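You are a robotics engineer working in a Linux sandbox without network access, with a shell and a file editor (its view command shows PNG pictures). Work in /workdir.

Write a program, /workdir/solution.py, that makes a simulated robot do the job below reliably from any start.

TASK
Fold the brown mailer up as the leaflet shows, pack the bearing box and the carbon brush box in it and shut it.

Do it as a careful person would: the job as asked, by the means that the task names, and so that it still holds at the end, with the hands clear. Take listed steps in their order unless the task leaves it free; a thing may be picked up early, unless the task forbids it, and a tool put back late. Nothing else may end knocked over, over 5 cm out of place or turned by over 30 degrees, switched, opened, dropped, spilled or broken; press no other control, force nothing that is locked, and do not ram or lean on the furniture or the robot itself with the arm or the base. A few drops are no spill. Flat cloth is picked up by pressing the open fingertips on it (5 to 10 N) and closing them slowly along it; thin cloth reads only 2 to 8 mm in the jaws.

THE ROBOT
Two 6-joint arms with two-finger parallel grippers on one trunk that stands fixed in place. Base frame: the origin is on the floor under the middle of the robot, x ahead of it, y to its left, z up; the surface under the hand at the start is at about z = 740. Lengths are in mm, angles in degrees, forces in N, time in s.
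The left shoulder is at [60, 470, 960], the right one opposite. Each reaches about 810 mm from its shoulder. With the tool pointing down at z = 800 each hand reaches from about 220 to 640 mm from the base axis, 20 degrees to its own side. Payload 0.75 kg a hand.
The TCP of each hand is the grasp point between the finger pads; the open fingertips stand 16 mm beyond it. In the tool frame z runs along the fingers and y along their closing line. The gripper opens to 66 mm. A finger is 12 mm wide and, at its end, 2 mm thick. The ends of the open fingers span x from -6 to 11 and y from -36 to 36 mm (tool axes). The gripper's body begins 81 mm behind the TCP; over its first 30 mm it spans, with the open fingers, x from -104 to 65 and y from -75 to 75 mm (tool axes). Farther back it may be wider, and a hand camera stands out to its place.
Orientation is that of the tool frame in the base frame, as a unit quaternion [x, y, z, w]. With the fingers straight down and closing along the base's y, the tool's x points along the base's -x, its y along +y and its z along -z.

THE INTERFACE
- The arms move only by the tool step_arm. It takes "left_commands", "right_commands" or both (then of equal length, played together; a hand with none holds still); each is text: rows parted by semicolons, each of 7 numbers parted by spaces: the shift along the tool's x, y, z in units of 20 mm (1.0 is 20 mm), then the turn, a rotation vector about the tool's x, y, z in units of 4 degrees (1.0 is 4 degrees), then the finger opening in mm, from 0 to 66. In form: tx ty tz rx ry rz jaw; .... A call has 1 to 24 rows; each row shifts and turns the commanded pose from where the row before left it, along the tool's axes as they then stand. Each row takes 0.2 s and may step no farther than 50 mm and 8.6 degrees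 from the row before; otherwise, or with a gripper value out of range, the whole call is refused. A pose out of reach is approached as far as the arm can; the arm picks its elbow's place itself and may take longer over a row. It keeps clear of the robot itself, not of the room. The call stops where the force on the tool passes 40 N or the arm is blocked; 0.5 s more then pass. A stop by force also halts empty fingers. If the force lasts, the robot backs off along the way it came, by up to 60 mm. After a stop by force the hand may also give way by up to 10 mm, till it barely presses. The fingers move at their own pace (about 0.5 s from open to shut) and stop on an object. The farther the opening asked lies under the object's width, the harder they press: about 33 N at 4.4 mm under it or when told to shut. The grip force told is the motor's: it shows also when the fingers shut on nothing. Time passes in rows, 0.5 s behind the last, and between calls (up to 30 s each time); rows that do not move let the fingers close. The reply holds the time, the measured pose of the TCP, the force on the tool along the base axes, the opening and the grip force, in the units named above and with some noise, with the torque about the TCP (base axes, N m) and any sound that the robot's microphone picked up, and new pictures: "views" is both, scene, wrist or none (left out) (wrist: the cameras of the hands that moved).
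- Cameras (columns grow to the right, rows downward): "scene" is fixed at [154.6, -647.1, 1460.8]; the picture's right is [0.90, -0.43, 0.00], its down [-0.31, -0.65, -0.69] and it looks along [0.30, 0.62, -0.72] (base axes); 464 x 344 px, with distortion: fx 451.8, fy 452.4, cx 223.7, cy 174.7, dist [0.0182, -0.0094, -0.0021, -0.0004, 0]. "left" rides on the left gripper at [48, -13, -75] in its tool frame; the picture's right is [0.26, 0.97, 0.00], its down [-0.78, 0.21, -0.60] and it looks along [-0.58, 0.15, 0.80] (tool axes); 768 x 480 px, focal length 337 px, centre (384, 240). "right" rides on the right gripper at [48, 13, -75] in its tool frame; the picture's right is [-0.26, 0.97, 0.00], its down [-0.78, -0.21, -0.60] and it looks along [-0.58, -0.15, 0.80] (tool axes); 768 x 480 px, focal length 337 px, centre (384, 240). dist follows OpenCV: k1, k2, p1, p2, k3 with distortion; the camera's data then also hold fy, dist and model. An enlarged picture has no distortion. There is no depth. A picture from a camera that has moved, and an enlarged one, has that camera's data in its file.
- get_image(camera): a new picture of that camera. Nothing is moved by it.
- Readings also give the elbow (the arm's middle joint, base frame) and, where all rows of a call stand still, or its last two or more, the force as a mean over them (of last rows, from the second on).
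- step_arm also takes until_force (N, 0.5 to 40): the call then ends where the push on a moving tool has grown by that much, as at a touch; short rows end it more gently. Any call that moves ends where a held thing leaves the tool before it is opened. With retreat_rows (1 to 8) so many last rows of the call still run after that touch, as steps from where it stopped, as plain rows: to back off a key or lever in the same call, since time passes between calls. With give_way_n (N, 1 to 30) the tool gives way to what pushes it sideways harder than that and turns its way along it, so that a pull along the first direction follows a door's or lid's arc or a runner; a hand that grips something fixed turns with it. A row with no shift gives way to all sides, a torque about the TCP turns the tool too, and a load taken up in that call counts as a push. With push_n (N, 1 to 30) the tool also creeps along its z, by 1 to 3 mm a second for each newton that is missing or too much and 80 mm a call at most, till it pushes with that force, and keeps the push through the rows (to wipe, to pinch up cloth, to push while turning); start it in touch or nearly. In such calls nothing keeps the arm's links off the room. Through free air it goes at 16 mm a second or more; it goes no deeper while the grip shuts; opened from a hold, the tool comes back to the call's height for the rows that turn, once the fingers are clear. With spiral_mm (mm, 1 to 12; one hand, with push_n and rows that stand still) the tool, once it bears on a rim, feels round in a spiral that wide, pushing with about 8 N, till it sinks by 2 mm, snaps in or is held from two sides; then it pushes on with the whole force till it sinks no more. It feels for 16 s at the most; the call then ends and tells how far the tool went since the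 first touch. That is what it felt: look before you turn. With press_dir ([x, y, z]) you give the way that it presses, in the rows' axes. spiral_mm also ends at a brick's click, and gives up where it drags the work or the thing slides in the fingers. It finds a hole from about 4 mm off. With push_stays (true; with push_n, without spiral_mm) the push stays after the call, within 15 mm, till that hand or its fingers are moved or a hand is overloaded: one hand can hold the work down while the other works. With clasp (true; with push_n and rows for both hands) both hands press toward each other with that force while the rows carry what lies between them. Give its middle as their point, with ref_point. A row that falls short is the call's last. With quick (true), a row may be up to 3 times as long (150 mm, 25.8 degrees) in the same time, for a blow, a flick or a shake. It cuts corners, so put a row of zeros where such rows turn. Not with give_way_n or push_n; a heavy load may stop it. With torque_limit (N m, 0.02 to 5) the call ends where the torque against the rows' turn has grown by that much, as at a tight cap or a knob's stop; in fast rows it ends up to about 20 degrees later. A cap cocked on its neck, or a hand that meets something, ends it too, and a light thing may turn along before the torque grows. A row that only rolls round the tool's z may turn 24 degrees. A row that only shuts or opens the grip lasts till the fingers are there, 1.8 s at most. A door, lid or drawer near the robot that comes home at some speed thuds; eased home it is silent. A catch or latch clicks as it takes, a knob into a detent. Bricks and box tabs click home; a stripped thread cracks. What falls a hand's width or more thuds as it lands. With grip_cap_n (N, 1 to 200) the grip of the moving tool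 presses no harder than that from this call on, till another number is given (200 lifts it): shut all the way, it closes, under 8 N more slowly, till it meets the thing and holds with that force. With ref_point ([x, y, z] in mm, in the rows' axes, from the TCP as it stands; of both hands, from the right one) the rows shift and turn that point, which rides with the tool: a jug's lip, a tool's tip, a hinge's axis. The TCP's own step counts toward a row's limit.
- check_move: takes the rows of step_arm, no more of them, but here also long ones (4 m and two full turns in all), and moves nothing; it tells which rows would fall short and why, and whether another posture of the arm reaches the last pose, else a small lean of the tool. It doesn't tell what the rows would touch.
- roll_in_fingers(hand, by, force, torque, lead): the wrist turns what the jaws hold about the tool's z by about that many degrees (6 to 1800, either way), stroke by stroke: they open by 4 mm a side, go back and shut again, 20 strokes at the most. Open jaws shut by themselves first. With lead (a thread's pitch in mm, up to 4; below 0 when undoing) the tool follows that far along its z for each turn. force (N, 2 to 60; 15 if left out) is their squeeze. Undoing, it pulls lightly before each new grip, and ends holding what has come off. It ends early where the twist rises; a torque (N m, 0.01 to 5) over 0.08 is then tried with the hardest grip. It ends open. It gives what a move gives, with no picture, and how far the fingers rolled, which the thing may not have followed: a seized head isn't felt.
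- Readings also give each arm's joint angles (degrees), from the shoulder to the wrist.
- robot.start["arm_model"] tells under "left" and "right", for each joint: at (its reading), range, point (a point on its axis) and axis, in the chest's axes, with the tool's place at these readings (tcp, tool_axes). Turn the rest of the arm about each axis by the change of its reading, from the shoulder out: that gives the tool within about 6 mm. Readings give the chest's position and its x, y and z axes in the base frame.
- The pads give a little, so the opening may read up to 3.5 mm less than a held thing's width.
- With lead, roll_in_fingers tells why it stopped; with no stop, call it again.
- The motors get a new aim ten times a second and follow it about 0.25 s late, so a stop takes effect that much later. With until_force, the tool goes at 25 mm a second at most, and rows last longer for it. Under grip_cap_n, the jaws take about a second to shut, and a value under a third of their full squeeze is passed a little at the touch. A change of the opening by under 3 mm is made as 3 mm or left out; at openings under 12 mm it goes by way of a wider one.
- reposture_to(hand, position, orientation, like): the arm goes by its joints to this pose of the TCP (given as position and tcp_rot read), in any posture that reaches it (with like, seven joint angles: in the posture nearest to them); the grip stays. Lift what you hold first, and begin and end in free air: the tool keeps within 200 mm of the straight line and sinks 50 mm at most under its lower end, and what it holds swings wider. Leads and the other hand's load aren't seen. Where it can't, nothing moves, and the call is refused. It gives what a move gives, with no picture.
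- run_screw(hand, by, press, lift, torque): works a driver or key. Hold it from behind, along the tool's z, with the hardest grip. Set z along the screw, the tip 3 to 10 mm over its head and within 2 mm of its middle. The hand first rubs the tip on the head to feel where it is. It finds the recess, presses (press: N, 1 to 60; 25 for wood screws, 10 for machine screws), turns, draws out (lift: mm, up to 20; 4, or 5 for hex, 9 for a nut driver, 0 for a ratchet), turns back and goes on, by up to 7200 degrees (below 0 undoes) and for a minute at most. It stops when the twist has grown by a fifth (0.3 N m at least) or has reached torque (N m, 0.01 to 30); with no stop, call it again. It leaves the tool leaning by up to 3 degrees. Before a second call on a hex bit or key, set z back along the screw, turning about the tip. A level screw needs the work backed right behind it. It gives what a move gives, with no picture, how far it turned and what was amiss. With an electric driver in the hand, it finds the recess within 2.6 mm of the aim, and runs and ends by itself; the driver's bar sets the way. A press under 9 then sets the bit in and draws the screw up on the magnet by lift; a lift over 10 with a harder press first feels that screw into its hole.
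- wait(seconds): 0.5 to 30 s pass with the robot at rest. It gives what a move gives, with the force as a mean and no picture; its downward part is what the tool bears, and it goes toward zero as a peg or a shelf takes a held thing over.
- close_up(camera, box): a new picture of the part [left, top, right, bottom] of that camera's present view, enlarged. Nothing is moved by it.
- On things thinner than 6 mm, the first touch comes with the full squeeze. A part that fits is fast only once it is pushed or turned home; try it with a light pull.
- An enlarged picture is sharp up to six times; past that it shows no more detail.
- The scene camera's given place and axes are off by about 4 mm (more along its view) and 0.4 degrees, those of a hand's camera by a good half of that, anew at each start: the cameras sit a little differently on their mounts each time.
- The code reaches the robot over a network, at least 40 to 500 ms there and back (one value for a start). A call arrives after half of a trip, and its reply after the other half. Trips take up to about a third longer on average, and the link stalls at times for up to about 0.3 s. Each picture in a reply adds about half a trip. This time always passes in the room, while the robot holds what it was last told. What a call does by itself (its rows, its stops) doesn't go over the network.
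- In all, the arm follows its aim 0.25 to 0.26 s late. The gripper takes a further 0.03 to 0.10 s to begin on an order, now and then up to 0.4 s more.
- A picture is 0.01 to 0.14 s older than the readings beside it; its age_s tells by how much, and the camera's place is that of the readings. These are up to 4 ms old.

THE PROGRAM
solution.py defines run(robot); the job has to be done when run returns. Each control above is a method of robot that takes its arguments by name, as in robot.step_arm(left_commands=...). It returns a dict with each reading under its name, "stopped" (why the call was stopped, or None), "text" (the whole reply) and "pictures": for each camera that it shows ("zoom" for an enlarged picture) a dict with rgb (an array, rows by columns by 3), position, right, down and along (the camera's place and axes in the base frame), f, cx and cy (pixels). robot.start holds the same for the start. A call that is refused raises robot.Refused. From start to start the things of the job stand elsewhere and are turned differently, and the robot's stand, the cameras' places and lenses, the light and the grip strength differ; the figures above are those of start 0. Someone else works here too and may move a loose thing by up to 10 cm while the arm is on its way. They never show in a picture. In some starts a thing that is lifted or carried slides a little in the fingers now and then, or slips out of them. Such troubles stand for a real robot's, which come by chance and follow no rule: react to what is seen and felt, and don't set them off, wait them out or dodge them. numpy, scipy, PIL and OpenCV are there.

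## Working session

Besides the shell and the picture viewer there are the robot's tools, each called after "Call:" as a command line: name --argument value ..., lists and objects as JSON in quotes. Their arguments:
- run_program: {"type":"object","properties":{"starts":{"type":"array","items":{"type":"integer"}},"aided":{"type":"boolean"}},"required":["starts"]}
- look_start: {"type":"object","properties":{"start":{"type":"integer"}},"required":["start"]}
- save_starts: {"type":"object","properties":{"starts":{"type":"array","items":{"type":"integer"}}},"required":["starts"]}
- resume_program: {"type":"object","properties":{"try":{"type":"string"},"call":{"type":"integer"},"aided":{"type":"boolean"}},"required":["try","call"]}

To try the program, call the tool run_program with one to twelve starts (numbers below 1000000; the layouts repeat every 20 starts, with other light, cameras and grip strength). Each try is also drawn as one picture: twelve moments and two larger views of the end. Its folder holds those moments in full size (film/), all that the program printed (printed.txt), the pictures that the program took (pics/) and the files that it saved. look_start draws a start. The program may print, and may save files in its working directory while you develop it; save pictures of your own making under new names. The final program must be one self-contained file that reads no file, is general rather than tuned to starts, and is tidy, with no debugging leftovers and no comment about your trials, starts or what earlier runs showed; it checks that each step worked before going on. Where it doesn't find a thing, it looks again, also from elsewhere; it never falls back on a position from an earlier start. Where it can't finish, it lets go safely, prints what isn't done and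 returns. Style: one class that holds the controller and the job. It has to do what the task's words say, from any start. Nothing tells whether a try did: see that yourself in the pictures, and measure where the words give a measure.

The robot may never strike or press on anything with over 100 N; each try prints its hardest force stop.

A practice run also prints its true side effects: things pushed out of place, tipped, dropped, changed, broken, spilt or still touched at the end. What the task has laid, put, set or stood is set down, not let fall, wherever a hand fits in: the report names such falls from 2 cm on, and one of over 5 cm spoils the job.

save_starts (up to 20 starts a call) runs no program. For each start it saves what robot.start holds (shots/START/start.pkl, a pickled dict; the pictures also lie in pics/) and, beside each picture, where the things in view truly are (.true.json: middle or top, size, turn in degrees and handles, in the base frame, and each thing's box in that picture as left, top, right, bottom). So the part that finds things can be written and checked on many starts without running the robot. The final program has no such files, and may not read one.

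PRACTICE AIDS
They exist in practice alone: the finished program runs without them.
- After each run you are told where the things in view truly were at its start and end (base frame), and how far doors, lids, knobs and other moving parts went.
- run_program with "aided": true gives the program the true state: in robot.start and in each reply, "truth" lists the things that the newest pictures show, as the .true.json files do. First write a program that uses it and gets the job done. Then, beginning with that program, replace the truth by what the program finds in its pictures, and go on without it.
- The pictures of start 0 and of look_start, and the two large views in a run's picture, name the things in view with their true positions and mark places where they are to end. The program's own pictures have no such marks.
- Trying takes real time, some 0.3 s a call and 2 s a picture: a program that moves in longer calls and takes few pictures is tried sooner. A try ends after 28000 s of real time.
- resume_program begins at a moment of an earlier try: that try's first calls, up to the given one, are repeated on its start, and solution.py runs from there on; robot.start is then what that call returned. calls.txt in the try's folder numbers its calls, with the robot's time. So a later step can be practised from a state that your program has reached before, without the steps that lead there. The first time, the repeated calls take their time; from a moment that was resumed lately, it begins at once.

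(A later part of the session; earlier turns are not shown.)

```bash
cd /workdir && cat dev/job.py
```

```text
from calib import *
from model import *

OTHER = dict(left="right", right="left")
# The edge of the robot's stand (x and z), and the outermost corners of the gripper's body in the tool's frame.
STAND = 178.0, 833.0
WRIST = vec(0, 0, -184)
GRIPPER = np.array([(x, s * y, z) for s in (-1, 1) for x, y, z in (
    (30, 75, -72), (-30, 75, -72), (30, 75, -103), (-30, 75, -103), (65, 28, -68), (65, 28, -98), (-118, 21, -93), (-118, 21, -140))])
# The gripper as blocks in the tool's frame (x, y and z from and to): fingers, rail, two cameras and wrist.
BLOCKS = np.array([(-8, 16, -40, 40, -10, 16), (-27, 29, -60, 60, -72, -10), (-30, 30, -75, 75, -103, -72), (38, 65, -28, 28, -98, -68),
                   (-118, -30, -21, 21, -140, -90), (-35, 35, -38, 38, -215, -103)], float)
SHELL = np.array([(x, y, z) for b in BLOCKS for x in np.linspace(*b[:2], 3) for y in np.linspace(*b[2:4], 4) for z in np.linspace(*b[4:], 3)])


def cos_sin(degrees):
    return np.cos(np.radians(degrees)), np.sin(np.radians(degrees))


def wrap(degrees):
    return (degrees + 180) % 360 - 180


def angle_from(a, b, axis):
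    return np.degrees(np.arctan2(np.cross(a, b) @ axis, a @ b))


def lean(azimuth, tilt):
    """Way of the fingers when the wrist lies toward azimuth from their tips, tilt from straight above."""
    return heading(azimuth + 180, tilt)


class Job(Calib):
    def at(self, hand, tip, z, x, jaw=0.0, finger=None, force=NO_FORCE, order=None):
        """Waypoint with a fingertip at tip: all in the mailer's frame as for the right hand, mirrored for the left.

        finger is the side on which the meant finger lies, order what the jaws are told if that is not jaw."""
        mirror = vec(SIDE[hand], 1, 1)
        R = aim(mirror * z, x=mirror * x)
        point = TIP + (0 if finger is None else EY * np.sign(R[:, 1] @ (mirror * finger)) * jaw / 2)
        self.__dict__.setdefault('_tip', {})[hand] = point
        return self.box @ frame(R, mirror * tip - R @ point), jaw if order is None else order, self.box[:3, :3] @ (mirror * force)

    def posture(self, hand, waypoints):
        """Joint readings at the first waypoint from which the arm can pass through them all, with the least twisted wrist."""
        T, s = waypoints[0][0], SIDE[hand]
        _, shoulder, elbow, _, wrist, _ = self.model[hand]["points"]
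        upper, fore, line = np.linalg.norm(elbow - shoulder), np.linalg.norm(wrist - elbow), apply(T, WRIST) - shoulder
        length = min(np.linalg.norm(line), upper + fore - 1)
        level = unit(np.cross(EZ, line))
        forearm = turn(level * np.degrees(np.arccos((length ** 2 + fore ** 2 - upper ** 2) / (2 * length * fore)))) @ unit(line)
        hinge = unit(np.cross(forearm, T[:3, 2]))
        roll, pitch, spin = s * angle_from(level, hinge, forearm), angle_from(forearm, T[:3, 2], hinge), s * angle_from(hinge, T[:3, 1], T[:3, 2])
        for flip in (0, 180) if abs(roll) < 100 else (180, 0):
            q = vec(45, 30, 100, wrap(roll + flip), -pitch if flip else pitch, wrap(spin + flip))
            q = first = self.solve(hand, T, q, self.errors[hand])
            for waypoint in waypoints[1:]:
                q = q if q is None else self.solve(hand, waypoint[0], q, self.errors[hand])
            if q is not None:
                return first
        raise Failed(f"the {hand} hand can't reach its work")

    def arm_points(self, hand, q):
        """Points on the gripper and along the forearm."""
        T = self.chain(hand, q, self.errors[hand])[0]
        wrist, elbow = apply(T, WRIST), self.elbow(hand, q)
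        return np.r_[apply(T, SHELL), [wrist + (elbow - wrist) * f for f in np.linspace(0, 1, 12)]]

    def elbow(self, hand, q):
        m = self.model[hand]
        T = about(m["axes"][0], m["points"][0], q[0] - m["zero"][0]) @ about(m["axes"][1], m["points"][1], q[1] - m["zero"][1])
        return apply(T, m["points"][2])

    def room(self, hand, q, things):
        """How far the arm at q keeps from each set of points, and from what lies on the bench."""
        T = self.chain(hand, q, self.errors[hand])[0]
        wrist, line = apply(T, WRIST), self.elbow(hand, q) - apply(T, WRIST)
        gaps = [apply(T, SHELL)[:, 2].min() - TABLE - 30]
        for points in things:
            local = apply(inverse(T), points)[:, None]
            body = np.linalg.norm(local - np.clip(local, BLOCKS[:, ::2], BLOCKS[:, 1::2]), axis=2).min()
            along = np.clip((points - wrist) @ line / (line @ line), 0, 1)
            gaps.append(min(body, np.linalg.norm(points - wrist - along[:, None] * line, axis=1).min() - 40))
        return np.array(gaps)

    def go(self, hand, goal):
        """Swings to the joint readings, if need be by way of places higher up and farther out."""
        things = apply(self.box, surface(self.angles)), self.arm_points(OTHER[hand], self.goal[OTHER[hand]])
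        start = self.goal[hand]
        need = np.minimum(28, np.minimum(self.room(hand, start, things), self.room(hand, goal, things)) - 3)

        def aside(q):
            T = self.chain(hand, q, self.errors[hand])[0]
            found = [self.solve(hand, frame(p=(x, -SIDE[hand] * y, z)) @ T, q, self.errors[hand])
                     for x, y, z in ((0, 0, 70), (-20, 100, 50), (-50, 50, 160), (-30, 210, 110))]
            return [[]] + [[q] for q in found if q is not None]

        def slack(route):
            legs = [np.linspace(a, b, int(np.abs(b - a).max() / 5) + 2) for a, b in zip([start] + route, route)]
            return min((self.room(hand, q, things) - need).min() for q in np.concatenate(legs))

        best, route = slack([goal]), [goal]
        if best < 0:
            for other in sorted((a + b + [goal] for a in aside(start) for b in aside(goal)), key=len)[1:]:
                best, route = max((best, route), (slack(other), other), key=lambda pair: pair[0])
                if best >= 0:
                    break
            print('go', hand, len(route), round(best), need.round())
        for q in route:
            self.swing(hand, q)

    def park(self, hand):
        self.go(hand, self.solve(hand, PARK[hand], vec(15, -15, 120, 0, 75, 15), self.errors[hand]))

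    def travel(self, hand, waypoints):
        self.go(hand, self.posture(hand, waypoints))

    def bear(self, hand, waypoint, weight, along=NO_FORCE, step=2.5, **options):
        """Goes to the waypoint pressing down, and corrects the push by what the last move felt."""
        T, jaw, _ = waypoint
        push = -self.force[hand][2]
        push = np.clip(push + 0.6 * (weight - self.reply[hand + "_force"][2]), weight - 7, weight + 11) if push else 0.8 * weight
        self.move(step=step, **{hand: [(T, jaw, along - push * EZ)]}, **options)

    def strain(self, hand, waypoints):
        """By how many mm the waypoints overstretch the arm or bring the gripper too near the robot's stand."""
        worst = -np.inf
        for T, _, _ in waypoints:
            wrist, body = apply(T, WRIST), apply(T, GRIPPER)
            reach = np.linalg.norm((wrist - self.model[hand]["points"][0])[:2])
            worst = max(worst, reach - 540, 16 - np.maximum(body[:, 0] - STAND[0], body[:, 2] - STAND[1]).min())
        return worst

    def best_way(self, ways, course):
        """Of the ways (hand first) to run a course, the one that the arm can run with the least strain."""
        for way in sorted(ways, key=lambda way: self.strain(way[0], course(*way))):
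            try:
                self.posture(way[0], course(*way))
                return way
            except Failed:
                pass
        raise Failed("no hand can reach the work")

    def crease(self, sites, out, length, span, peak=54, cap=8, N=25, H=2):
        """Starts a flat panel: one fingertip presses inside its crease, the other pinches its edge, and the hand rolls."""
        def pose(hand, edge, facing, angle, shift=0.0, up=0.0, push=0.0):
            c, s = cos_sin(angle)
            along, rise = span - length + length * c, length * s - BOARD
            R = turn(np.cross(out, EZ) * np.degrees(np.arctan2(rise, along)))
            return self.at(hand, edge + (shift - span) * out + (BOARD + up - min(0, length * s)) * EZ, R @ -EZ,
                           facing * np.cross(out, EZ), np.hypot(along, rise), -out, -push * EZ)

        def grip():
            return self.reply[hand + "_grip_width"] if self.reply[hand + "_finger_force"] > 1.5 else 0

        way = self.best_way([(*site, facing) for site in sites for facing in (1, -1)],
                            lambda *way: [pose(*way, 0, 5, 110), pose(*way, 0), pose(*way, peak)])
        hand = way[0]
        inward = -self.box[:3, :3] @ (out * (SIDE[hand], 1, 1))
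        self.travel(hand, [pose(*way, 0, 5, 110), pose(*way, 0), pose(*way, peak)])
        self.move(cap=cap, **{hand: [pose(*way, -2, 5, 40), pose(*way, -2, 5, 6)]})
        self.settle(hand)
        self.move(step=2, **{hand: [pose(*way, -2, 5, 0, 4), pose(*way, -2, -5, 0, 4), pose(*way, -2, -3, 0, 4)]})
        self.bear(hand, pose(*way, 1, -3), N)
        angle, log, width = 0, [way[0], way[2]], pose(*way, 0)[1]
        try:
            while angle < peak and width > pose(*way, angle)[1] - 7:
                before, angle = pose(*way, angle)[1], angle + (2 if angle < 2 else 4)
                T, after, _ = pose(*way, angle, -3)
                self.bear(hand, (T, width + after - before - 4.5, None), N, inward * H, hold=2 * (angle < 4), carrying=True)
                width = grip()
                log.append(f"{angle}:{self.reply[hand + '_grip_width']:.0f}/{self.reply[hand + '_finger_force']:.0f}/{self.reply[hand + '_force'][2]:.0f}")
        except Slipped:
            log.append('slip')
        print(*log)
        T, jaw = self.aimed(hand), min(66, self.reply[hand + "_grip_width"] + 4)
        self.move(cap=200, hold=1, **{hand: [(T, jaw, -14 * EZ)]})
        self.move(step=5, **{hand: [(frame(p=8 * EZ) @ T, jaw, NO_FORCE)]})
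        self.move(step=15, **{hand: [pose(*way, angle, 0, 40), pose(*way, angle / 2, 0, 110)]})
        return hand

    def point(self, hand, tip, azimuth, tilt, force=NO_FORCE, facing=1, roll=0):
        """Waypoint with the shut fingertips at tip and the wrist toward azimuth; facing 1 has the camera underneath."""
        z = lean(azimuth, tilt)
        return self.at(hand, tip, z, turn(-z * roll) @ heading(azimuth, 90) * facing, force=force)

    def hold(self, hand, x, y, azimuth, tilt, weight=25, facing=1, roll=0, z=None):
        """Holds the mailer down with the shut fingertips."""
        tip = vec(x, y, BOARD + 5 * cos_sin(tilt)[1] if z is None else z)
        above = [self.point(hand, tip - lean(azimuth, tilt) * d + EZ * up, azimuth, tilt, facing=facing, roll=roll)
                 for d, up in ((70, 50), (0, 12), (0, 0))]
        self.travel(hand, above)
        self.move(cap=200, **{hand: above[:2]})
        self.move(step=4, **{hand: above[2:]})
        for _ in range(3):
            self.bear(hand, above[2], weight)
            if abs(self.reply[hand + "_force"][2] - weight) < 3:
                break
        self.__dict__.setdefault('holding', {})[hand] = above[::-1]

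    def let_go(self, hand):
        back = self.holding.pop(hand)
        self.move(step=5, **{hand: back[:2]})
        self.move(**{hand: back[2:]})

    def sweep(self, hand, pose, keys, step=10, parts=4):
        """Moves the hand through the poses of rows of numbers that pass evenly through the keys."""
        for a, b in zip(keys, keys[1:]):
            self.move(step=step, **{hand: [pose(*key) for key in between([a, b], parts)]})
            if self.watch: self.watch(hand, b)
    watch = None

    def press(self, hand, waypoint, most=26):
        """Pushes down harder until the fingertips are as low as the waypoint."""
        T, jaw, force = waypoint
        for _ in range(5):
            high = apply(self.tool(hand), TIP)[2] - apply(T, TIP)[2]
            if high < 1 or force[2] <= -most:
                break
            force = vec(*force[:2], max(-most, force[2] - min(1.3 * high, 7)))
            self.move(**{hand: [(T, jaw, force)]})
            if self.watch: self.watch(hand, round(force[2]))

    def drag(self, target):
        """Pinches the strip of floor between two slots and slides the blank toward the target, as far as one hand can."""
        def pose(hand, side, wrist, x=0, z=1.5, jaw=25, push=2, part=0):
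            T, jaw, force = self.at(hand, vec(86.5 * side - 4.7 * wrist + x, 0, z + 2.4), lean(90 - 90 * wrist, 27), wrist * EX,
                                    jaw, force=-push * EZ)
            return blend(self.box, target, part) @ inverse(self.box) @ T, jaw, force

        def course(way):
            path = []
            for part in np.linspace(0, 1, 11):
                if self.strain(way[0], [pose(*way, part=part)]) > 0:
                    break
                path.append(pose(*way, part=part))
            while path:
                try:
                    self.posture(way[0], path)
                    break
                except Failed:
                    path.pop()
            return path

        ways = [(hand, side, wrist) for wrist in (1, -1) for side in (1, -1) for hand in HANDS]
        way, path = max(((way, course(way)) for way in ways), key=lambda found: len(found[1]))
        hand = way[0]
        print('drag', way, len(path))
        self.travel(hand, [pose(*way, 0, 90, 58)] + path)
        self.move(**{hand: [pose(*way, 0, z, 58, 0) for z in (30, 8)]})
        self.settle(hand)
        self.move(step=3, **{hand: [pose(*way, 0, 3, 58, 0)] + [pose(*way, x, 1.5, 58, 6) for x in (0, -5, 5, 0)]})
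        self.move(cap=16, hold=4, **{hand: [pose(*way, push=6)]})
        try:
            if self.reply[hand + "_grip_width"] > 30:
                self.move(step=8, carrying=True, **{hand: path})
            else: print('no bridge')
        except Slipped:
            print('lost')
        T = self.aimed(hand)
        self.move(cap=200, hold=2, **{hand: [(T, 50, -3 * EZ)]})
        self.move(step=3, **{hand: [(frame(p=10 * EZ) @ T, 50, NO_FORCE)]})
        self.move(**{hand: [(frame(p=80 * EZ) @ T, 50, NO_FORCE)]})
        return hand

    def front_wall(self, peak=150):
        def pose(angle, r, x, tilt, jaw, push=0):
            c, s = cos_sin(angle)
            R = turn(EY * np.interp(angle, (45, 120), (0, 18))) @ turn(EX * tilt)
            return self.at("right", vec(x, -56.5 - r * c - 1.5 * s, 1.5 + r * s - 1.5 * c), R @ -EZ, EX, jaw, -EY,
                           force=push * vec(0, s, c))

        keys = [(2, 62, 60, 23, 66, 0), (2, 47, 60, 25, 66, 0), (22, 45, 60, 28, 66, 3), (45, 44, 60, 28, 60, 4), (90, 42, 60, 20, 40, 5),
                (120, 44, 60, 15, 30, 6), (138, 46, 60, 10, 20, 6), (peak, 46, 60, 8, 20, 12)]
        self.hold("left", 55, 15, 20, 42)
        above = [pose(60, 110, 60, 15, 66), pose(20, 68, 60, 20, 66), pose(*keys[0])]
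        self.travel("right", above + [pose(*key) for key in keys])
        self.move(step=12, right=above)
        self.sweep("right", pose, keys, step=6)
        self.press("right", pose(*keys[-1]))
        self.call("wait", seconds=6)
        self.sweep("right", pose, [keys[-1], (140, 46, 60, 10, 20, 5), (110, 44, 60, 18, 30, 2), (78, 46, 60, 22, 30, 0), (80, 110, 60, 15, 30, 0)])
        self.let_go("left")

    def back_wall(self, peak=151):
        def pose(angle, r, x, azimuth, tilt, forward=0, down=0):
            c, s = cos_sin(angle)
            return self.point("left", vec(x, 56.5 + r * c + 3.5 * s, 1.5 + r * s - 3.5 * c), azimuth, tilt, vec(0, -forward, -down))

        keys = [(6, 115, 165, 10, 50), (6, 115, 119, 10, 50), (20, 115, 116, 18, 62), (35, 112, 100, 28, 76), (55, 105, 70, 30, 80),
                (75, 80, 45, 30, 76), (88, 60, 40, 30, 70)]
        self.hold("right", 30, -5, -12, 30, facing=-1)
        above = [pose(40, 150, 190, 10, 50), pose(*keys[0])]
        self.travel("left", above + [pose(*key) for key in keys])
        self.move(step=15, left=above)
        self.sweep("left", pose, keys)
        self.sweep("left", pose, [keys[-1], (60, 70, 50, 30, 74), (36, 85, 66, 28, 76), (36, 122, 72, 28, 76)])
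        self.let_go("right")
        keys = [(36, 122, 72, 28, 76, 0, 0), (55, 110, 66, 30, 80, 0, 1), (75, 88, 56, 30, 76, 2, 2), (100, 70, 46, 30, 62, 3, 3),
                (122, 60, 34, 22, 48, 3, 4), (137, 52, 26, 10, 38, 3, 6), (peak, 47, 24, 0, 30, 1, 12)]
        self.hold("right", 115, -12, -8, 49, 32)
        self.sweep("left", pose, keys)
        self.press("left", pose(*keys[-1]), 18)
        self.call("wait", seconds=6)
        self.sweep("left", pose, [keys[-1], (140, 50, 35, 10, 35, 0, 4), (110, 55, 45, 25, 52, 0, 0), (70, 60, 60, 30, 66, 0, 0)])
        self.move(left=[pose(65, 65, 200, 25, 55)])
        self.let_go("right")

    def ear(self, hand, s, keys, root=90):
        """Pushes an ear round with one finger and pinches it against its wall, which the other finger backs."""
        def pose(angle, reach, height, azimuth, tilt, clear=1):
            c, n = cos_sin(angle)
            tip = vec(root, s * 56.5, height) + reach * vec(c, -s * n, 0) + 2 * vec(n, s * c, 0)
            return self.at(hand, tip, lean(azimuth, tilt), heading(azimuth, 90), np.clip(58 + clear - s * tip[1], 0, 66), -s * EY)

        T = pose(*keys[0])[0]
        above = [(frame(p=up * EZ) @ T @ frame(p=-back * EZ), 0, NO_FORCE) for back, up in ((60, 40), (0, 0))]
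        self.travel(hand, above + [pose(*key) for key in keys])
        self.move(step=15, **{hand: above})
        self.sweep(hand, pose, keys)
        self.call("wait", seconds=4)
        T, jaw, _ = pose(*keys[-1])
        back = T[:3, 1] * np.sign(T[:3, 1] @ self.box[:3, 1] * s)
        opened = [(frame(p=back * (jaw - width) / 2) @ T, width, NO_FORCE) for width in np.linspace(jaw, 64, 7)[1:]]
        self.move(**{hand: opened})
        if self.watch: self.watch(hand, 0)
        T = frame(p=back * 3) @ opened[-1][0]
        self.move(step=12, **{hand: [(T @ frame(p=-d * EZ), 66, NO_FORCE) for d in (0, 85)]})

    def ears(self, hand):
        self.hold(OTHER[hand], 30, -25, -13, 20, roll=194)
        self.ear(hand, 1, [(-52, 46, 27, -18, 52, 4), (30, 44, 28, -14, 48, 6), (90, 38, 36, -10, 51, 16), (105, 35, 38, -8, 55, 16), (120, 32, 39, -5, 60, 3), (152, 31, 39, -3, 65, -2)])
        self.ear(hand, -1, [(-50, 46, 28, 0, 20, 4), (30, 44, 28, 0, 22, 6), (90, 38, 30, 0, 22, 14), (105, 36, 31, 0, 21, 14), (120, 34, 32, 0, 20, 3), (152, 33, 32, 0, 20, -2)])
        self.let_go(OTHER[hand])

    def shift(self, target):
        """Takes the box by its front wall and slides it to the target."""
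        def pose(hand, part, z, jaw):
            T, jaw, force = self.at(hand, vec(35, -56.5, z), lean(0, 8), EX, jaw)
            return blend(self.box, target, part) @ inverse(self.box) @ T, jaw, force

        def course(hand):
            return [pose(hand, part, 35, 0) for part in np.linspace(0, 1, 6)]

        hand, = self.best_way([(hand,) for hand in HANDS], course)
        self.travel(hand, [pose(hand, 0, 110, 50)] + course(hand))
        self.move(step=15, **{hand: [pose(hand, 0, z, 50) for z in (110, 35)]})
        self.settle(hand)
        self.move(cap=16, hold=5, **{hand: course(hand)[:1]})
        self.move(step=8, **{hand: course(hand)})
        self.settle(hand)
        self.move(cap=200, hold=1, **{hand: [pose(hand, 1, 35, 40)]})
        self.move(step=15, **{hand: [pose(hand, 1, 110, 40)]})
        return hand

    def side_wall(self, hand):
        def pose(finger, outer, top, inner, r, gap, depth, tilt, roll, jaw, push=0):
            F = fold_blank({"right outer": outer, "right top": top, "right inner": inner})["right inner"]
            z = lean(0, tilt)
            return self.at(hand, apply(F, [155.1 + r, -11, -gap]) + depth * z, z, turn(-EZ * roll) @ EY, jaw, finger * EX, push * F[:3, 2])

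        lift = [(1, 0, 0, 24, 60, 0, 17, 15, 15, 66), (1, 0, 0, 24, 52, 0, 14, 15, 15, 66), (1, 12, 8, 34, 52, 0, 14, 12, 12, 60),
                (1, 35, 14, 42, 38, 0, 0, 12, 8, 40), (1, 65, 14, 44, 38, 0, 0, 12, 4, 26), (1, 92, 14, 44, 38, 0, 0, 12, 4, 26)]
        over = [(-1, 35, 2, 25, 18, 12, 0, 12, 8, 66, 0), (-1, 60, 8, 34, 16, 2, 0, 12, 4, 66, 1), (-1, 90, 15, 42, 14, 1, 0, 12, 0, 66, 6),
                (-1, 90, 45, 42, 14, 1, 0, 12, 0, 66, 8), (-1, 90, 75, 42, 14, 1, 0, 12, 0, 66, 8), (-1, 90, 90, 42, 16, 1, 0, 12, 0, 66, 7),
                (-1, 90, 90, 50, 36, 0, 0, 10, 0, 44, 4), (-1, 90, 80, 75, 38, 0, 0, 6, 0, 28, 4), (-1, 90, 75, 95, 38, 0, 0, 2, 0, 17, 2),
                (-1, 90, 90, 90, 36, 0, 0, 0, 0, 10, 0)]
        self.hold(OTHER[hand], 28, -25, -13, 20, roll=194)
        above = [pose(1, 0, 0, 24, 64, 0, -60, 15, 15, 66), pose(*lift[0])]
        self.travel(hand, above + [pose(*key) for key in lift + over])
        self.move(step=15, **{hand: above})
        self.sweep(hand, pose, lift)
        self.move(step=15, **{hand: [pose(*lift[-2])] + [pose(1, 38, 2, 25, 38, 4, depth, 12, 8, 40) for depth in (0, -40)]
                              + [pose(-1, 35, 2, 25, 38, 14, -45, 12, 8, 66), pose(-1, 35, 2, 25, 38, 14, 0, 12, 8, 66), pose(*over[0])]})
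        self.sweep(hand, pose, over, step=6)
        T = self.aimed(hand)
        for jaw, down in (7, 2), (6, 10), (3, 16):
            self.move(hold=3, **{hand: [(T, jaw, -down * EZ)]}); self.watch(hand, jaw)
        self.move(hold=2, **{hand: [(self.tool(hand), 30, NO_FORCE)]})
        self.move(**{hand: [(frame(p=80 * EZ) @ T, 30, NO_FORCE)]})
        self.let_go(OTHER[hand])

    def click(self, hand):
        """Presses on top of a rolled side wall till its tabs are home."""
        def pose(z, push=0):
            return self.at(hand, vec(87.5, -11, z), lean(0, 0), EY, 0, force=-push * EZ)

        self.travel(hand, [pose(130), pose(58)])
        self.move(**{hand: [pose(66)]})
        self.settle(hand)
        self.move(step=3, hold=2, **{hand: [pose(58, 3), pose(58, 20)]})
        self.move(step=5, **{hand: [pose(66)]})
        self.move(**{hand: [pose(130)]})

    def pack(self, hand, place, width, turns, spot):
        """Takes a small box that stands at place and sets it down at a spot of the mailer's floor."""
        R = aim(lean(-90, 12), x=EY)
        grasp = frame(R, vec(0, 0, 6) - R @ TIP)

        def pose(base, up, jaw, ahead=0):
            return base @ frame(p=(0, ahead, up)) @ grasp, jaw, NO_FORCE

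        target = self.box @ frame(p=(*spot, BOARD))

        def course(hand, quarter):
            start = place @ frame(turn(EZ * quarter))
            return [pose(start, 110, 66), pose(start, 0, 66)]

        way = self.best_way([(hand, quarter) for quarter in turns], course)
        print('pack', way)
        start = place @ frame(turn(EZ * way[1]))
        self.travel(hand, course(*way))
        self.move(**{hand: [pose(start, 30, 66)]})
        self.settle(hand)
        self.move(step=8, **{hand: [pose(start, 0, 66)]})
        self.move(cap=20, hold=5, **{hand: [pose(start, 0, 0)]})
        self.move(step=15, **{hand: [pose(start, 110, 0)]})
        if self.watch: self.watch(hand, 1)
        self.travel(hand, [pose(target, 110, 0, -40), pose(target, 0, 0)])
        self.move(**{hand: [pose(target, 65, 0)]})
        self.settle(hand)
        if self.watch: self.watch(hand, 2)
        self.move(step=8, hold=1, **{hand: [pose(target, -1, 0)]})
        self.move(cap=200, hold=2, **{hand: [pose(target, 0, width + 7)]})
        self.move(step=12, **{hand: [pose(target, 65, width + 7), pose(target, 110, width + 7, -40)]})

    def tuck(self, hand, peak=115):
        """Takes the tuck flap loosely between the fingers, from the side, and turns it about its crease."""
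        def pose(angle, lead, x, jaw):
            F = fold_blank({"back": 89, "tuck": angle})["tuck"]
            return self.at(hand, apply(F, [x, 221.1 + 29, 1.5]), lean(0, 90), turn(EX * lead) @ F[:3, :3] @ -EY, jaw)

        keys = [(0, 0, 140, 40), (0, 0, 58, 40), (0, 0, 58, 7), (10, 20, 58, 7), (40, 24, 58, 7), (80, 24, 58, 7), (peak, 24, 58, 7)]
        self.travel(hand, [pose(*key) for key in keys])
        self.sweep(hand, pose, keys)
        self.call("wait", seconds=3)
        self.sweep(hand, pose, [keys[-1], (62, 5, 58, 7), (58, 0, 58, 28), (58, 0, 140, 28)])

    def wing(self, hand):
        self.ear(hand, 1, [(-25, 36, 103, 0, 70, 4), (30, 36, 103, 0, 70, 4), (90, 35, 104, 0, 70, 8), (105, 33, 105, 0, 70, 8),
                           (120, 31, 106, 0, 70, 3), (150, 30, 106, 0, 70, -2)], 82)

    def shut(self, hand):
        """One finger leads the lid down while the other bends the tuck flap in behind the front wall."""
        def pose(lid, behind, tilt, jaw, gap=0, back=0, down=0):
            F = fold_blank({"back": 89, "lid": lid})["lid"]
            z = turn(EX * tilt) @ lean(0, np.interp(lid, (0, 54), (28, 15)))
            return self.at(hand, apply(F, [5, 221.1 - behind, -gap]), z, EX, jaw, EY, vec(0, back, -down))

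        keys = [(0, 12, 0, 34, 44, 0, 0), (25, 26, 0, 34, 31, -2, 0), (50, 34, 0, 34, 22, -1, 1), (55, 11, 2, 34, 1, 0, 2),
                (56, 17, 16, 34, 0, 2, 2), (56, 22, 27, 29, 0, 5, 2), (65, 22, 34, 29, 0, 5, 2), (73, 22, 39, 29, 0, 5, 3),
                (76, 22, 22, 52, 0, 0, 4), (84, 24, 5, 56, 0, 0, 5), (92, 25, 0, 56, 0, 0, 7)]
        T, jaw, _ = pose(*keys[0])
        above = [(frame(p=70 * EZ) @ T, jaw, NO_FORCE), (T, jaw, NO_FORCE)]
        self.travel(hand, above + [pose(*key) for key in keys])
        self.move(step=15, **{hand: above})
        self.sweep(hand, pose, keys, step=6)
        self.call("wait", seconds=6)
        self.sweep(hand, pose, [keys[-1], (92, 25, 0, 56, 15, 0, 0), (92, 25, 0, 56, 90, 0, 0)])


def between(keys, parts):
    """Rows of numbers that pass evenly through the keys."""
    keys = np.array(keys, float)
    return [a + (b - a) * (i + 1) / parts for a, b in zip(keys, keys[1:]) for i in range(parts)]
```

```bash
cd /workdir && cat dev/dbg.py dev/exp.py dev/calib.py dev/flat.py
```

```text
import sys, pickle, os, glob, time
sys.path[:0]=['/workdir/dev','/workdir/tools']
import numpy as np
np.set_printoptions(suppress=True,precision=1,linewidth=200)
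from core import *
SHORT={'front wall':'F','back wall':'B','lid':'L','tuck flap':'T'}
for s in('left','right'):
    for n,k in(('front ear','fe'),('back ear','be'),('outer wall','o'),('wall top','t'),('inner wall','i'),('lid wing','w')): SHORT[s+' '+n]=s[0]+k
def fmt(v,n=1): return '('+','.join(f'{x:.{n}f}' for x in v)+')'
class Debug:
    """logs every call with the controller's state, so that a resumed try can load it"""
    def call(self,name,**a):
        r=super().call(name,**a)
        self.ncall=getattr(self,'ncall',0)+1
        if r.get('sound') or r.get('sounds') or r.get('heard'): print(self.ncall,'SOUND',r.get('sound') or r.get('sounds') or r.get('heard'))
        elif any(w in r.get('text','') for w in('click','thud','crack')): print(self.ncall,'TEXT',[l for l in r['text'].split('\n') if any(w in l for w in('click','thud','crack'))])
        for t in r.get('truth') or []: self.truth[t['name']]=dict(t,call=self.ncall)
        self.fresh=[t['name'] for t in r.get('truth') or []] if r.get('pictures') else getattr(self,'fresh',[])
        with open('log.pkl','ab') as f: pickle.dump(dict(n=self.ncall,name=name,args=a,reply={k:v for k,v in r.items() if k!='pictures'},goal={h:self.goal[h].copy() for h in HANDS},command={h:self.command[h].copy() for h in HANDS},way={h:self.way[h].copy() for h in HANDS}),f)
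        for k,p in (r.get('pictures') or {}).items():
            os.makedirs('my',exist_ok=True)
            cv2.imwrite(f'my/{self.ncall:04d}_{k}.png',np.ascontiguousarray(np.asarray(p['rgb'])[:,:,::-1]))
            pickle.dump(({x:y for x,y in p.items() if x!='rgb'},self.state()),open(f'my/{self.ncall:04d}_{k}.pkl','wb'))
        return r
    def state(self): 
        d={k:v for k,v in self.__dict__.items() if k!='robot' and not callable(v)}; d['reply']={k:v for k,v in self.reply.items() if k!='pictures'}; return d
    def mark(self,name):
        pickle.dump(self.state(),open(f'state_{name}.pkl','wb')); print(f'MARK {name} call {self.ncall}')
    @classmethod
    def begin(cls,robot,state=None):
        if state:
            s=cls.__new__(cls); s.__dict__.update(pickle.load(open(state,'rb'))); s.robot=robot; s.reply.update(robot.start); s.__dict__.pop('lag',0); s.__dict__.setdefault('sprung',dict(s.goal)); s.__dict__.setdefault('force',{h:NO_FORCE for h in HANDS}); s.__dict__.setdefault('bias',{h:np.zeros(6) for h in HANDS})
        else:
            s=cls(robot); s.scam={k:v for k,v in robot.start['pictures']['scene'].items() if k!='rgb'}; s.truth={t['name']:dict(t,call=0) for t in robot.start.get('truth',[])}; s.ncall=0
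        return s
    def true_box(self):
        t=self.truth['brown mailer']; return frame(turn([0,0,t['yaw']]),[t['centre'][0],t['centre'][1],740])
    def angles_text(self):
        t=self.truth['brown mailer']
        shown=self.__dict__.setdefault('shown',{}); new=[n for n in sorted(self.fresh) if n[13:] in SHORT and abs(self.truth[n]['now']-shown.get(n,0))>1.5]
        shown.update({n:self.truth[n]['now'] for n in new})
        return ' '.join(f"{SHORT[n[13:]]}{self.truth[n]['now']:.0f}" for n in new)+f" box{[int(v) for v in t['centre']]}{t['yaw']:.0f}"+(f" tilt{t['tilt']}" if t.get('tilt') else '')
    def peek(self,tag='',hands=(),zoom=True,wide=230,centre=(0,30,30)):
        c=self.robot.start['pictures']['scene'] if 'scene' in (self.robot.start.get('pictures') or {}) else None
        if c is not None: self.scam={k:v for k,v in c.items() if k!='rgb'}
        if not hasattr(self,'scam'): import json; self.scam=json.load(open('/workdir/shots/17/pics/000_scene.json'))
        c=self.scam; C=camera_frame(c); P=apply(self.true_box(),centre); u=project(c,C,P); hw=wide*c['f']/np.linalg.norm(P-C[:3,3])
        b=[max(0,u[0]-hw),max(0,u[1]-hw*.75),min(464,u[0]+hw),min(344,u[1]+hw*.75)]
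        self.call('close_up',camera='scene',box=[int(v) for v in b])
        self.say(tag,hands)
    def say(self,tag,hands):
        s=''
        for h in hands:
            B=inverse(self.box); s+=f" {h[0]}:{fmt(apply(B@self.tool(h),self.tip(h)),0)} F{fmt(B[:3,:3]@self.reply[h+'_force'],0)} w{self.reply[h+'_grip_width']:.0f}/{self.reply[h+'_finger_force']:.0f}"
        print(self.ncall,tag,self.angles_text(),s)
    def near(self,h,tag='',wide=70,hands=None):
        c=dict(f=337,cx=384,cy=240); u=project(c,self.mount[h],self.tip(h)*[1,wide<100,1])
        self.call('close_up',camera=h,box=[int(v) for v in (max(0,u[0]-wide),max(0,u[1]-wide*.625),min(768,u[0]+wide),min(480,u[1]+wide*.625))]); self.say(tag,hands or [h])
    def tip(self,h): return self.__dict__.setdefault('_tip',{}).get(h,vec(5,0,16))
    def at(self,h,p,R,finger=0,jaw=0,F=None):
        t=vec(5,finger*(jaw/2+.7),16); self.__dict__.setdefault('_tip',{})[h]=t
        T=self.box@frame(R,np.array(p,float)-R@t)
        return (T,jaw,NO_FORCE if F is None else self.box[:3,:3]@np.array(F,float))
    def sync_box(self,first=False):
        if first: self.W=self.box@inverse(self.true_box())
        else: self.box=self.W@self.true_box()
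from dbg import *; from job import *
L,R='left','right'
NAMES={'front wall':'front','back wall':'back','lid':'lid','tuck flap':'tuck'}
for s_ in HANDS: NAMES.update({s_+' '+a:s_+' '+b for a,b in(('front ear','front ear'),('back ear','back ear'),('outer wall','outer'),('wall top','top'),('inner wall','inner'),('lid wing','wing'))})
class D(Debug,Job):
    at=Job.at
    @property
    def angles(d): return {v:d.truth['brown mailer '+k]['now'] for k,v in NAMES.items() if 'brown mailer '+k in d.truth}
    def ang(d,n):
        for k,v in SHORT.items():
            if v==n: return d.truth['brown mailer '+k]['now']
    def locate(d,h,tag=''):
        d.call('get_image',camera=h); d.sync_box(); d.say(tag,[])
from core import *
import flat
PARK={'left':frame(DOWN,[300,400,980]),'right':frame(DOWN,[300,-400,980])}
# azimuth of lean (from the hand's own side, inward = 90), tilt, roll, where it looks (x,y toward own side), height
VIEWS=[(0,0,0,40,60,260),(200,25,-70,20,90,190),(100,45,-20,0,100,170),(60,30,-130,60,60,190),(270,15,-100,40,-20,200),(0,25,60,0,0,170),(130,35,70,60,0,170),(180,30,0,80,40,200)]
class Calib(Core):
    def park(self,hand):
        q=self.solve(hand,PARK[hand],vec(15,-15,120,0,75,15),self.errors[hand]); self.swing(hand,q)
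    def calibrate(self):
        for h in HANDS: self.park(h)
        self.sights=[]; P,N,_=flat.outline()
        for h in HANDS:
            s=SIDE[h]
            for az,tilt,roll,dx,dy,hgt in VIEWS:
                R=aim(heading(s*az,tilt),x=turn([0,0,-s*roll])@-EX); look=R@vec(-.45,0,.89)
                cam=self.box[:3,3]+vec(dx,-s*dy,0)-look*hgt/-look[2]
                T=frame(R,cam-R@self.mount[h][:3,3]); T[2,3]=max(T[2,3],815)
                q=self.solve(h,T,vec(50,25,100,0,60,50+roll),self.errors[h])
                if q is None or abs(q[4])<10: print('skip',h,az,tilt,roll,q); continue
                self.swing(h,q); self.call('wait',seconds=.5)
                pic=self.call('get_image',camera=h)['pictures'][h]; pic=dict(pic,rgb=np.asarray(pic['rgb'])); q=self.joints(h)
                C=inverse(self.box)@self.eye(h)
                R1,p1,info=flat.fit(pic,C[:3,:3],C[:3,3],P,N,wide=sum(v[0]==h for v in self.sights)<4)
                k=np.degrees(1/200); cov=info['cov']*np.outer(*[np.r_[k,k,k,1,1,1]]*2)*.5**2
                M=np.zeros((6,6)); M[:3,3:]=R1.T; M[3:,:3]=np.eye(3); cov=M@cov@M.T+np.diag([.25]*3+[.06]*3)**2
                self.sights.append((h,q,frame(R1,p1),np.linalg.cholesky(np.linalg.inv(cov)).T))
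                miss=offset_of(inverse(C)@frame(R1,p1))
                self.adjust(); print(h[0],q.round(0),info['n'],'%.2f'%info['rms'],miss)
            self.park(h)
    def adjust(self):
        box=self.box
        def res(x):
            e=dict(left=x[:20],right=x[20:40]); B=inverse(box@nudge(np.r_[x[40:42],0,0,0,x[42]]))
            return np.concatenate([W@offset_of(inverse(C)@B@self.eye(h,q,e[h])) for h,q,C,W in self.sights]+[x[:40]/np.tile(ARM_SPREAD,2),x[40:]/vec(30,30,5)])
        x=np.r_[self.errors['left'],self.errors['right'],0,0,0]
        for _ in range(2):
            r,J=jacobian(res,x); x-=np.linalg.lstsq(J,r,rcond=None)[0]
        self.errors=dict(left=x[:20],right=x[20:40]); self.box=box@nudge(np.r_[x[40:42],0,0,0,x[42]]); self.chi=res(x)
import numpy as np, cv2, json
from scipy.spatial.transform import Rotation as Rot
from scipy import ndimage as ndi
def load(f):
    c=json.load(open(f[:-4]+'.json')); c['rgb']=cv2.imread(f)[:,:,::-1].copy(); return c
def camRp(c):
    R=Rot.from_matrix(np.array([c['right'],c['down'],c['along']]).T).as_matrix(); return R,np.array(c['position'],float)
def proj(c,R,p,P):
    d=(P-p)@R; z=np.maximum(d[...,2],1e-3); x=d[...,0]/z;y=d[...,1]/z
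    if c.get('dist') is not None and len(c['dist']):
        k1,k2,p1,p2,k3=c['dist']; r2=np.minimum(x*x+y*y,2); s=1+k1*r2+k2*r2*r2+k3*r2**3
        x,y=x*s+2*p1*x*y+p2*(r2+2*x*x), y*s+p1*(r2+2*y*y)+2*p2*x*y
    return np.stack([c['cx']+c['f']*x,c['cy']+c.get('fy',c['f'])*y],-1)
HALF=[(0,-100.5),(5.4,-102),(9.3,-106),(10.8,-111.4),(90,-111.4),(90,-109),(116.5,-107.5),(142,-93.5),(142,-63.5),(138,-59.6),None,(148.3,-57.7),(148.3,-54),(155.1,-53.6),(207.4,-50.7),(207.4,-42),None,(207.4,-18),(207.4,18),None,(207.4,42),(207.4,50.7),(155.1,53.6),(148.3,54),(148.3,57.7),None,(138,59.6),(142,63.5),(142,93.5),(116.5,107.5),(90,109),None,(89,115.3),(96,118.5),(104,125.5),(113,137.5),(127.3,160.5),(127.3,198),(82,214.5),(82,221.1),(77.3,221.1),(77.3,247.5),(75.6,256),(70.8,263),(63.7,267.8),(55.3,269.5),(0,269.5),None,
 (84.1,17.9),(84.1,41.8),(89,41.8),(89,17.9),(84.1,17.9),None,(84.1,-41.8),(84.1,-17.9),(89,-17.9),(89,-41.8),(84.1,-41.8)]
def outline(step=4):
    P=[];N=[];S=[]
    for k,(a,b) in enumerate(zip(HALF,HALF[1:])):
        if a is None or b is None: continue
        a=np.array(a);b=np.array(b);L=np.linalg.norm(b-a);n=max(1,int(L/step));t=(b-a)/L
        for i in range(n):
            p=a+(b-a)*(i+.5)/n
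            for s in(1,-1): P.append([s*p[0],p[1],3]);N.append([s*t[1],-t[0],0]);S.append(k)
    return np.array(P),np.array(N),np.array(S)
def samp(I,uv): return ndi.map_coordinates(I,[uv[...,1],uv[...,0]],order=1,mode='nearest')
def fit(c,R,p,P,N,wide=40,dbg=None):
    im=c['rgb'].astype(np.float32); F=im[...,0]-im[...,2]; V=cv2.GaussianBlur(im.max(2),(0,0),1)
    H,W=F.shape
    dark=(V<0.38*np.percentile(V,90)).astype(np.uint8); dark=cv2.morphologyEx(dark,cv2.MORPH_OPEN,np.ones((7,7))); dark=cv2.dilate(dark,np.ones((9,9)))
    def geo(R,p):
        uv=proj(c,R,p,P); t=proj(c,R,p,P+np.cross([0,0,1],N))-uv; n=np.stack([t[:,1],-t[:,0]],1); n/=np.linalg.norm(n,axis=1)[:,None]+1e-9
        n*=np.sign(((proj(c,R,p,P+N)-uv)*n).sum(1))[:,None]
        return uv,n
    def okf(uv): 
        o=(uv[...,0]>4)&(uv[...,0]<W-5)&(uv[...,1]>4)&(uv[...,1]<H-5)
        return o&(dark[np.clip(uv[...,1].astype(int),0,H-1),np.clip(uv[...,0].astype(int),0,W-1)]==0)
    if wide:
        Fb=cv2.GaussianBlur(F,(0,0),4); gx=cv2.Sobel(Fb,-1,1,0);gy=cv2.Sobel(Fb,-1,0,1); best=(-1e9,)
        for rz in(-4,-2,0,2,4):
            for rx in np.arange(-7,7.1,1):
                for ry in np.arange(-7,7.1,1):
                    R1=R@Rot.from_rotvec(np.radians([rx,ry,rz])).as_matrix()
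                    if rx==-7 and ry==-7: uv,n=geo(R1,p)
                    uv=proj(c,R1,p,P); o=okf(uv); u=uv[o].astype(int)
                    s=-(gx[u[:,1],u[:,0]]*n[o,0]+gy[u[:,1],u[:,0]]*n[o,1]).sum()
                    if s>best[0]: best=(s,R1)
        R=best[1]
    Fs=cv2.GaussianBlur(F,(0,0),.7)
    for rg in(14,10,7,5,3,3,2):
        uv,n=geo(R,p); s=np.arange(-rg-1,rg+1.01,.5)
        pr=samp(Fs,uv[:,None]+s[None,:,None]*n[:,None]); g=pr[:,:-2]-pr[:,2:]
        k=np.clip(g.argmax(1),1,g.shape[1]-2); i=np.arange(len(k)); a,b,cc=g[i,k-1],g[i,k],g[i,k+1]
        off=s[1:-1][k]+.5*np.clip(.5*(a-cc)/np.minimum(a-2*b+cc,-1e-6),-1,1)
        m=uv+off[:,None]*n; o=okf(uv)&okf(m)&(b>6)&(((P-p)@R[:,2])>20)
        for it in range(3):
            def res(x): return ((proj(c,R@Rot.from_rotvec(x[:3]/200).as_matrix(),p+x[3:],P[o])-m[o])*n[o]).sum(1)
            r=res(np.zeros(6)); Jm=np.stack([(res(e*.01)-r)/.01 for e in np.eye(6)],1)
            w=1/(1+(r/(rg/4))**2); A=Jm.T@(Jm*w[:,None])+1e-2*np.eye(6); x=-np.linalg.solve(A,Jm.T@(w*r))
            R=R@Rot.from_rotvec(x[:3]/200).as_matrix(); p=p+x[3:]
    if dbg is not None:
        I=c['rgb'].copy()
        for q,oo in zip(proj(c,R,p,P),o):
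            if abs(q).max()<2000: cv2.circle(I,(int(round(q[0])),int(round(q[1]))),1,(0,0,255) if oo else (255,0,0),-1)
        dbg.append(I)
    return R,p,dict(n=int(o.sum()),vis=int(okf(uv).sum()),rms=float(np.sqrt((w*r*r).sum()/w.sum())),cov=np.linalg.inv(A),o=o,r=r,m=m,nn=n)
```

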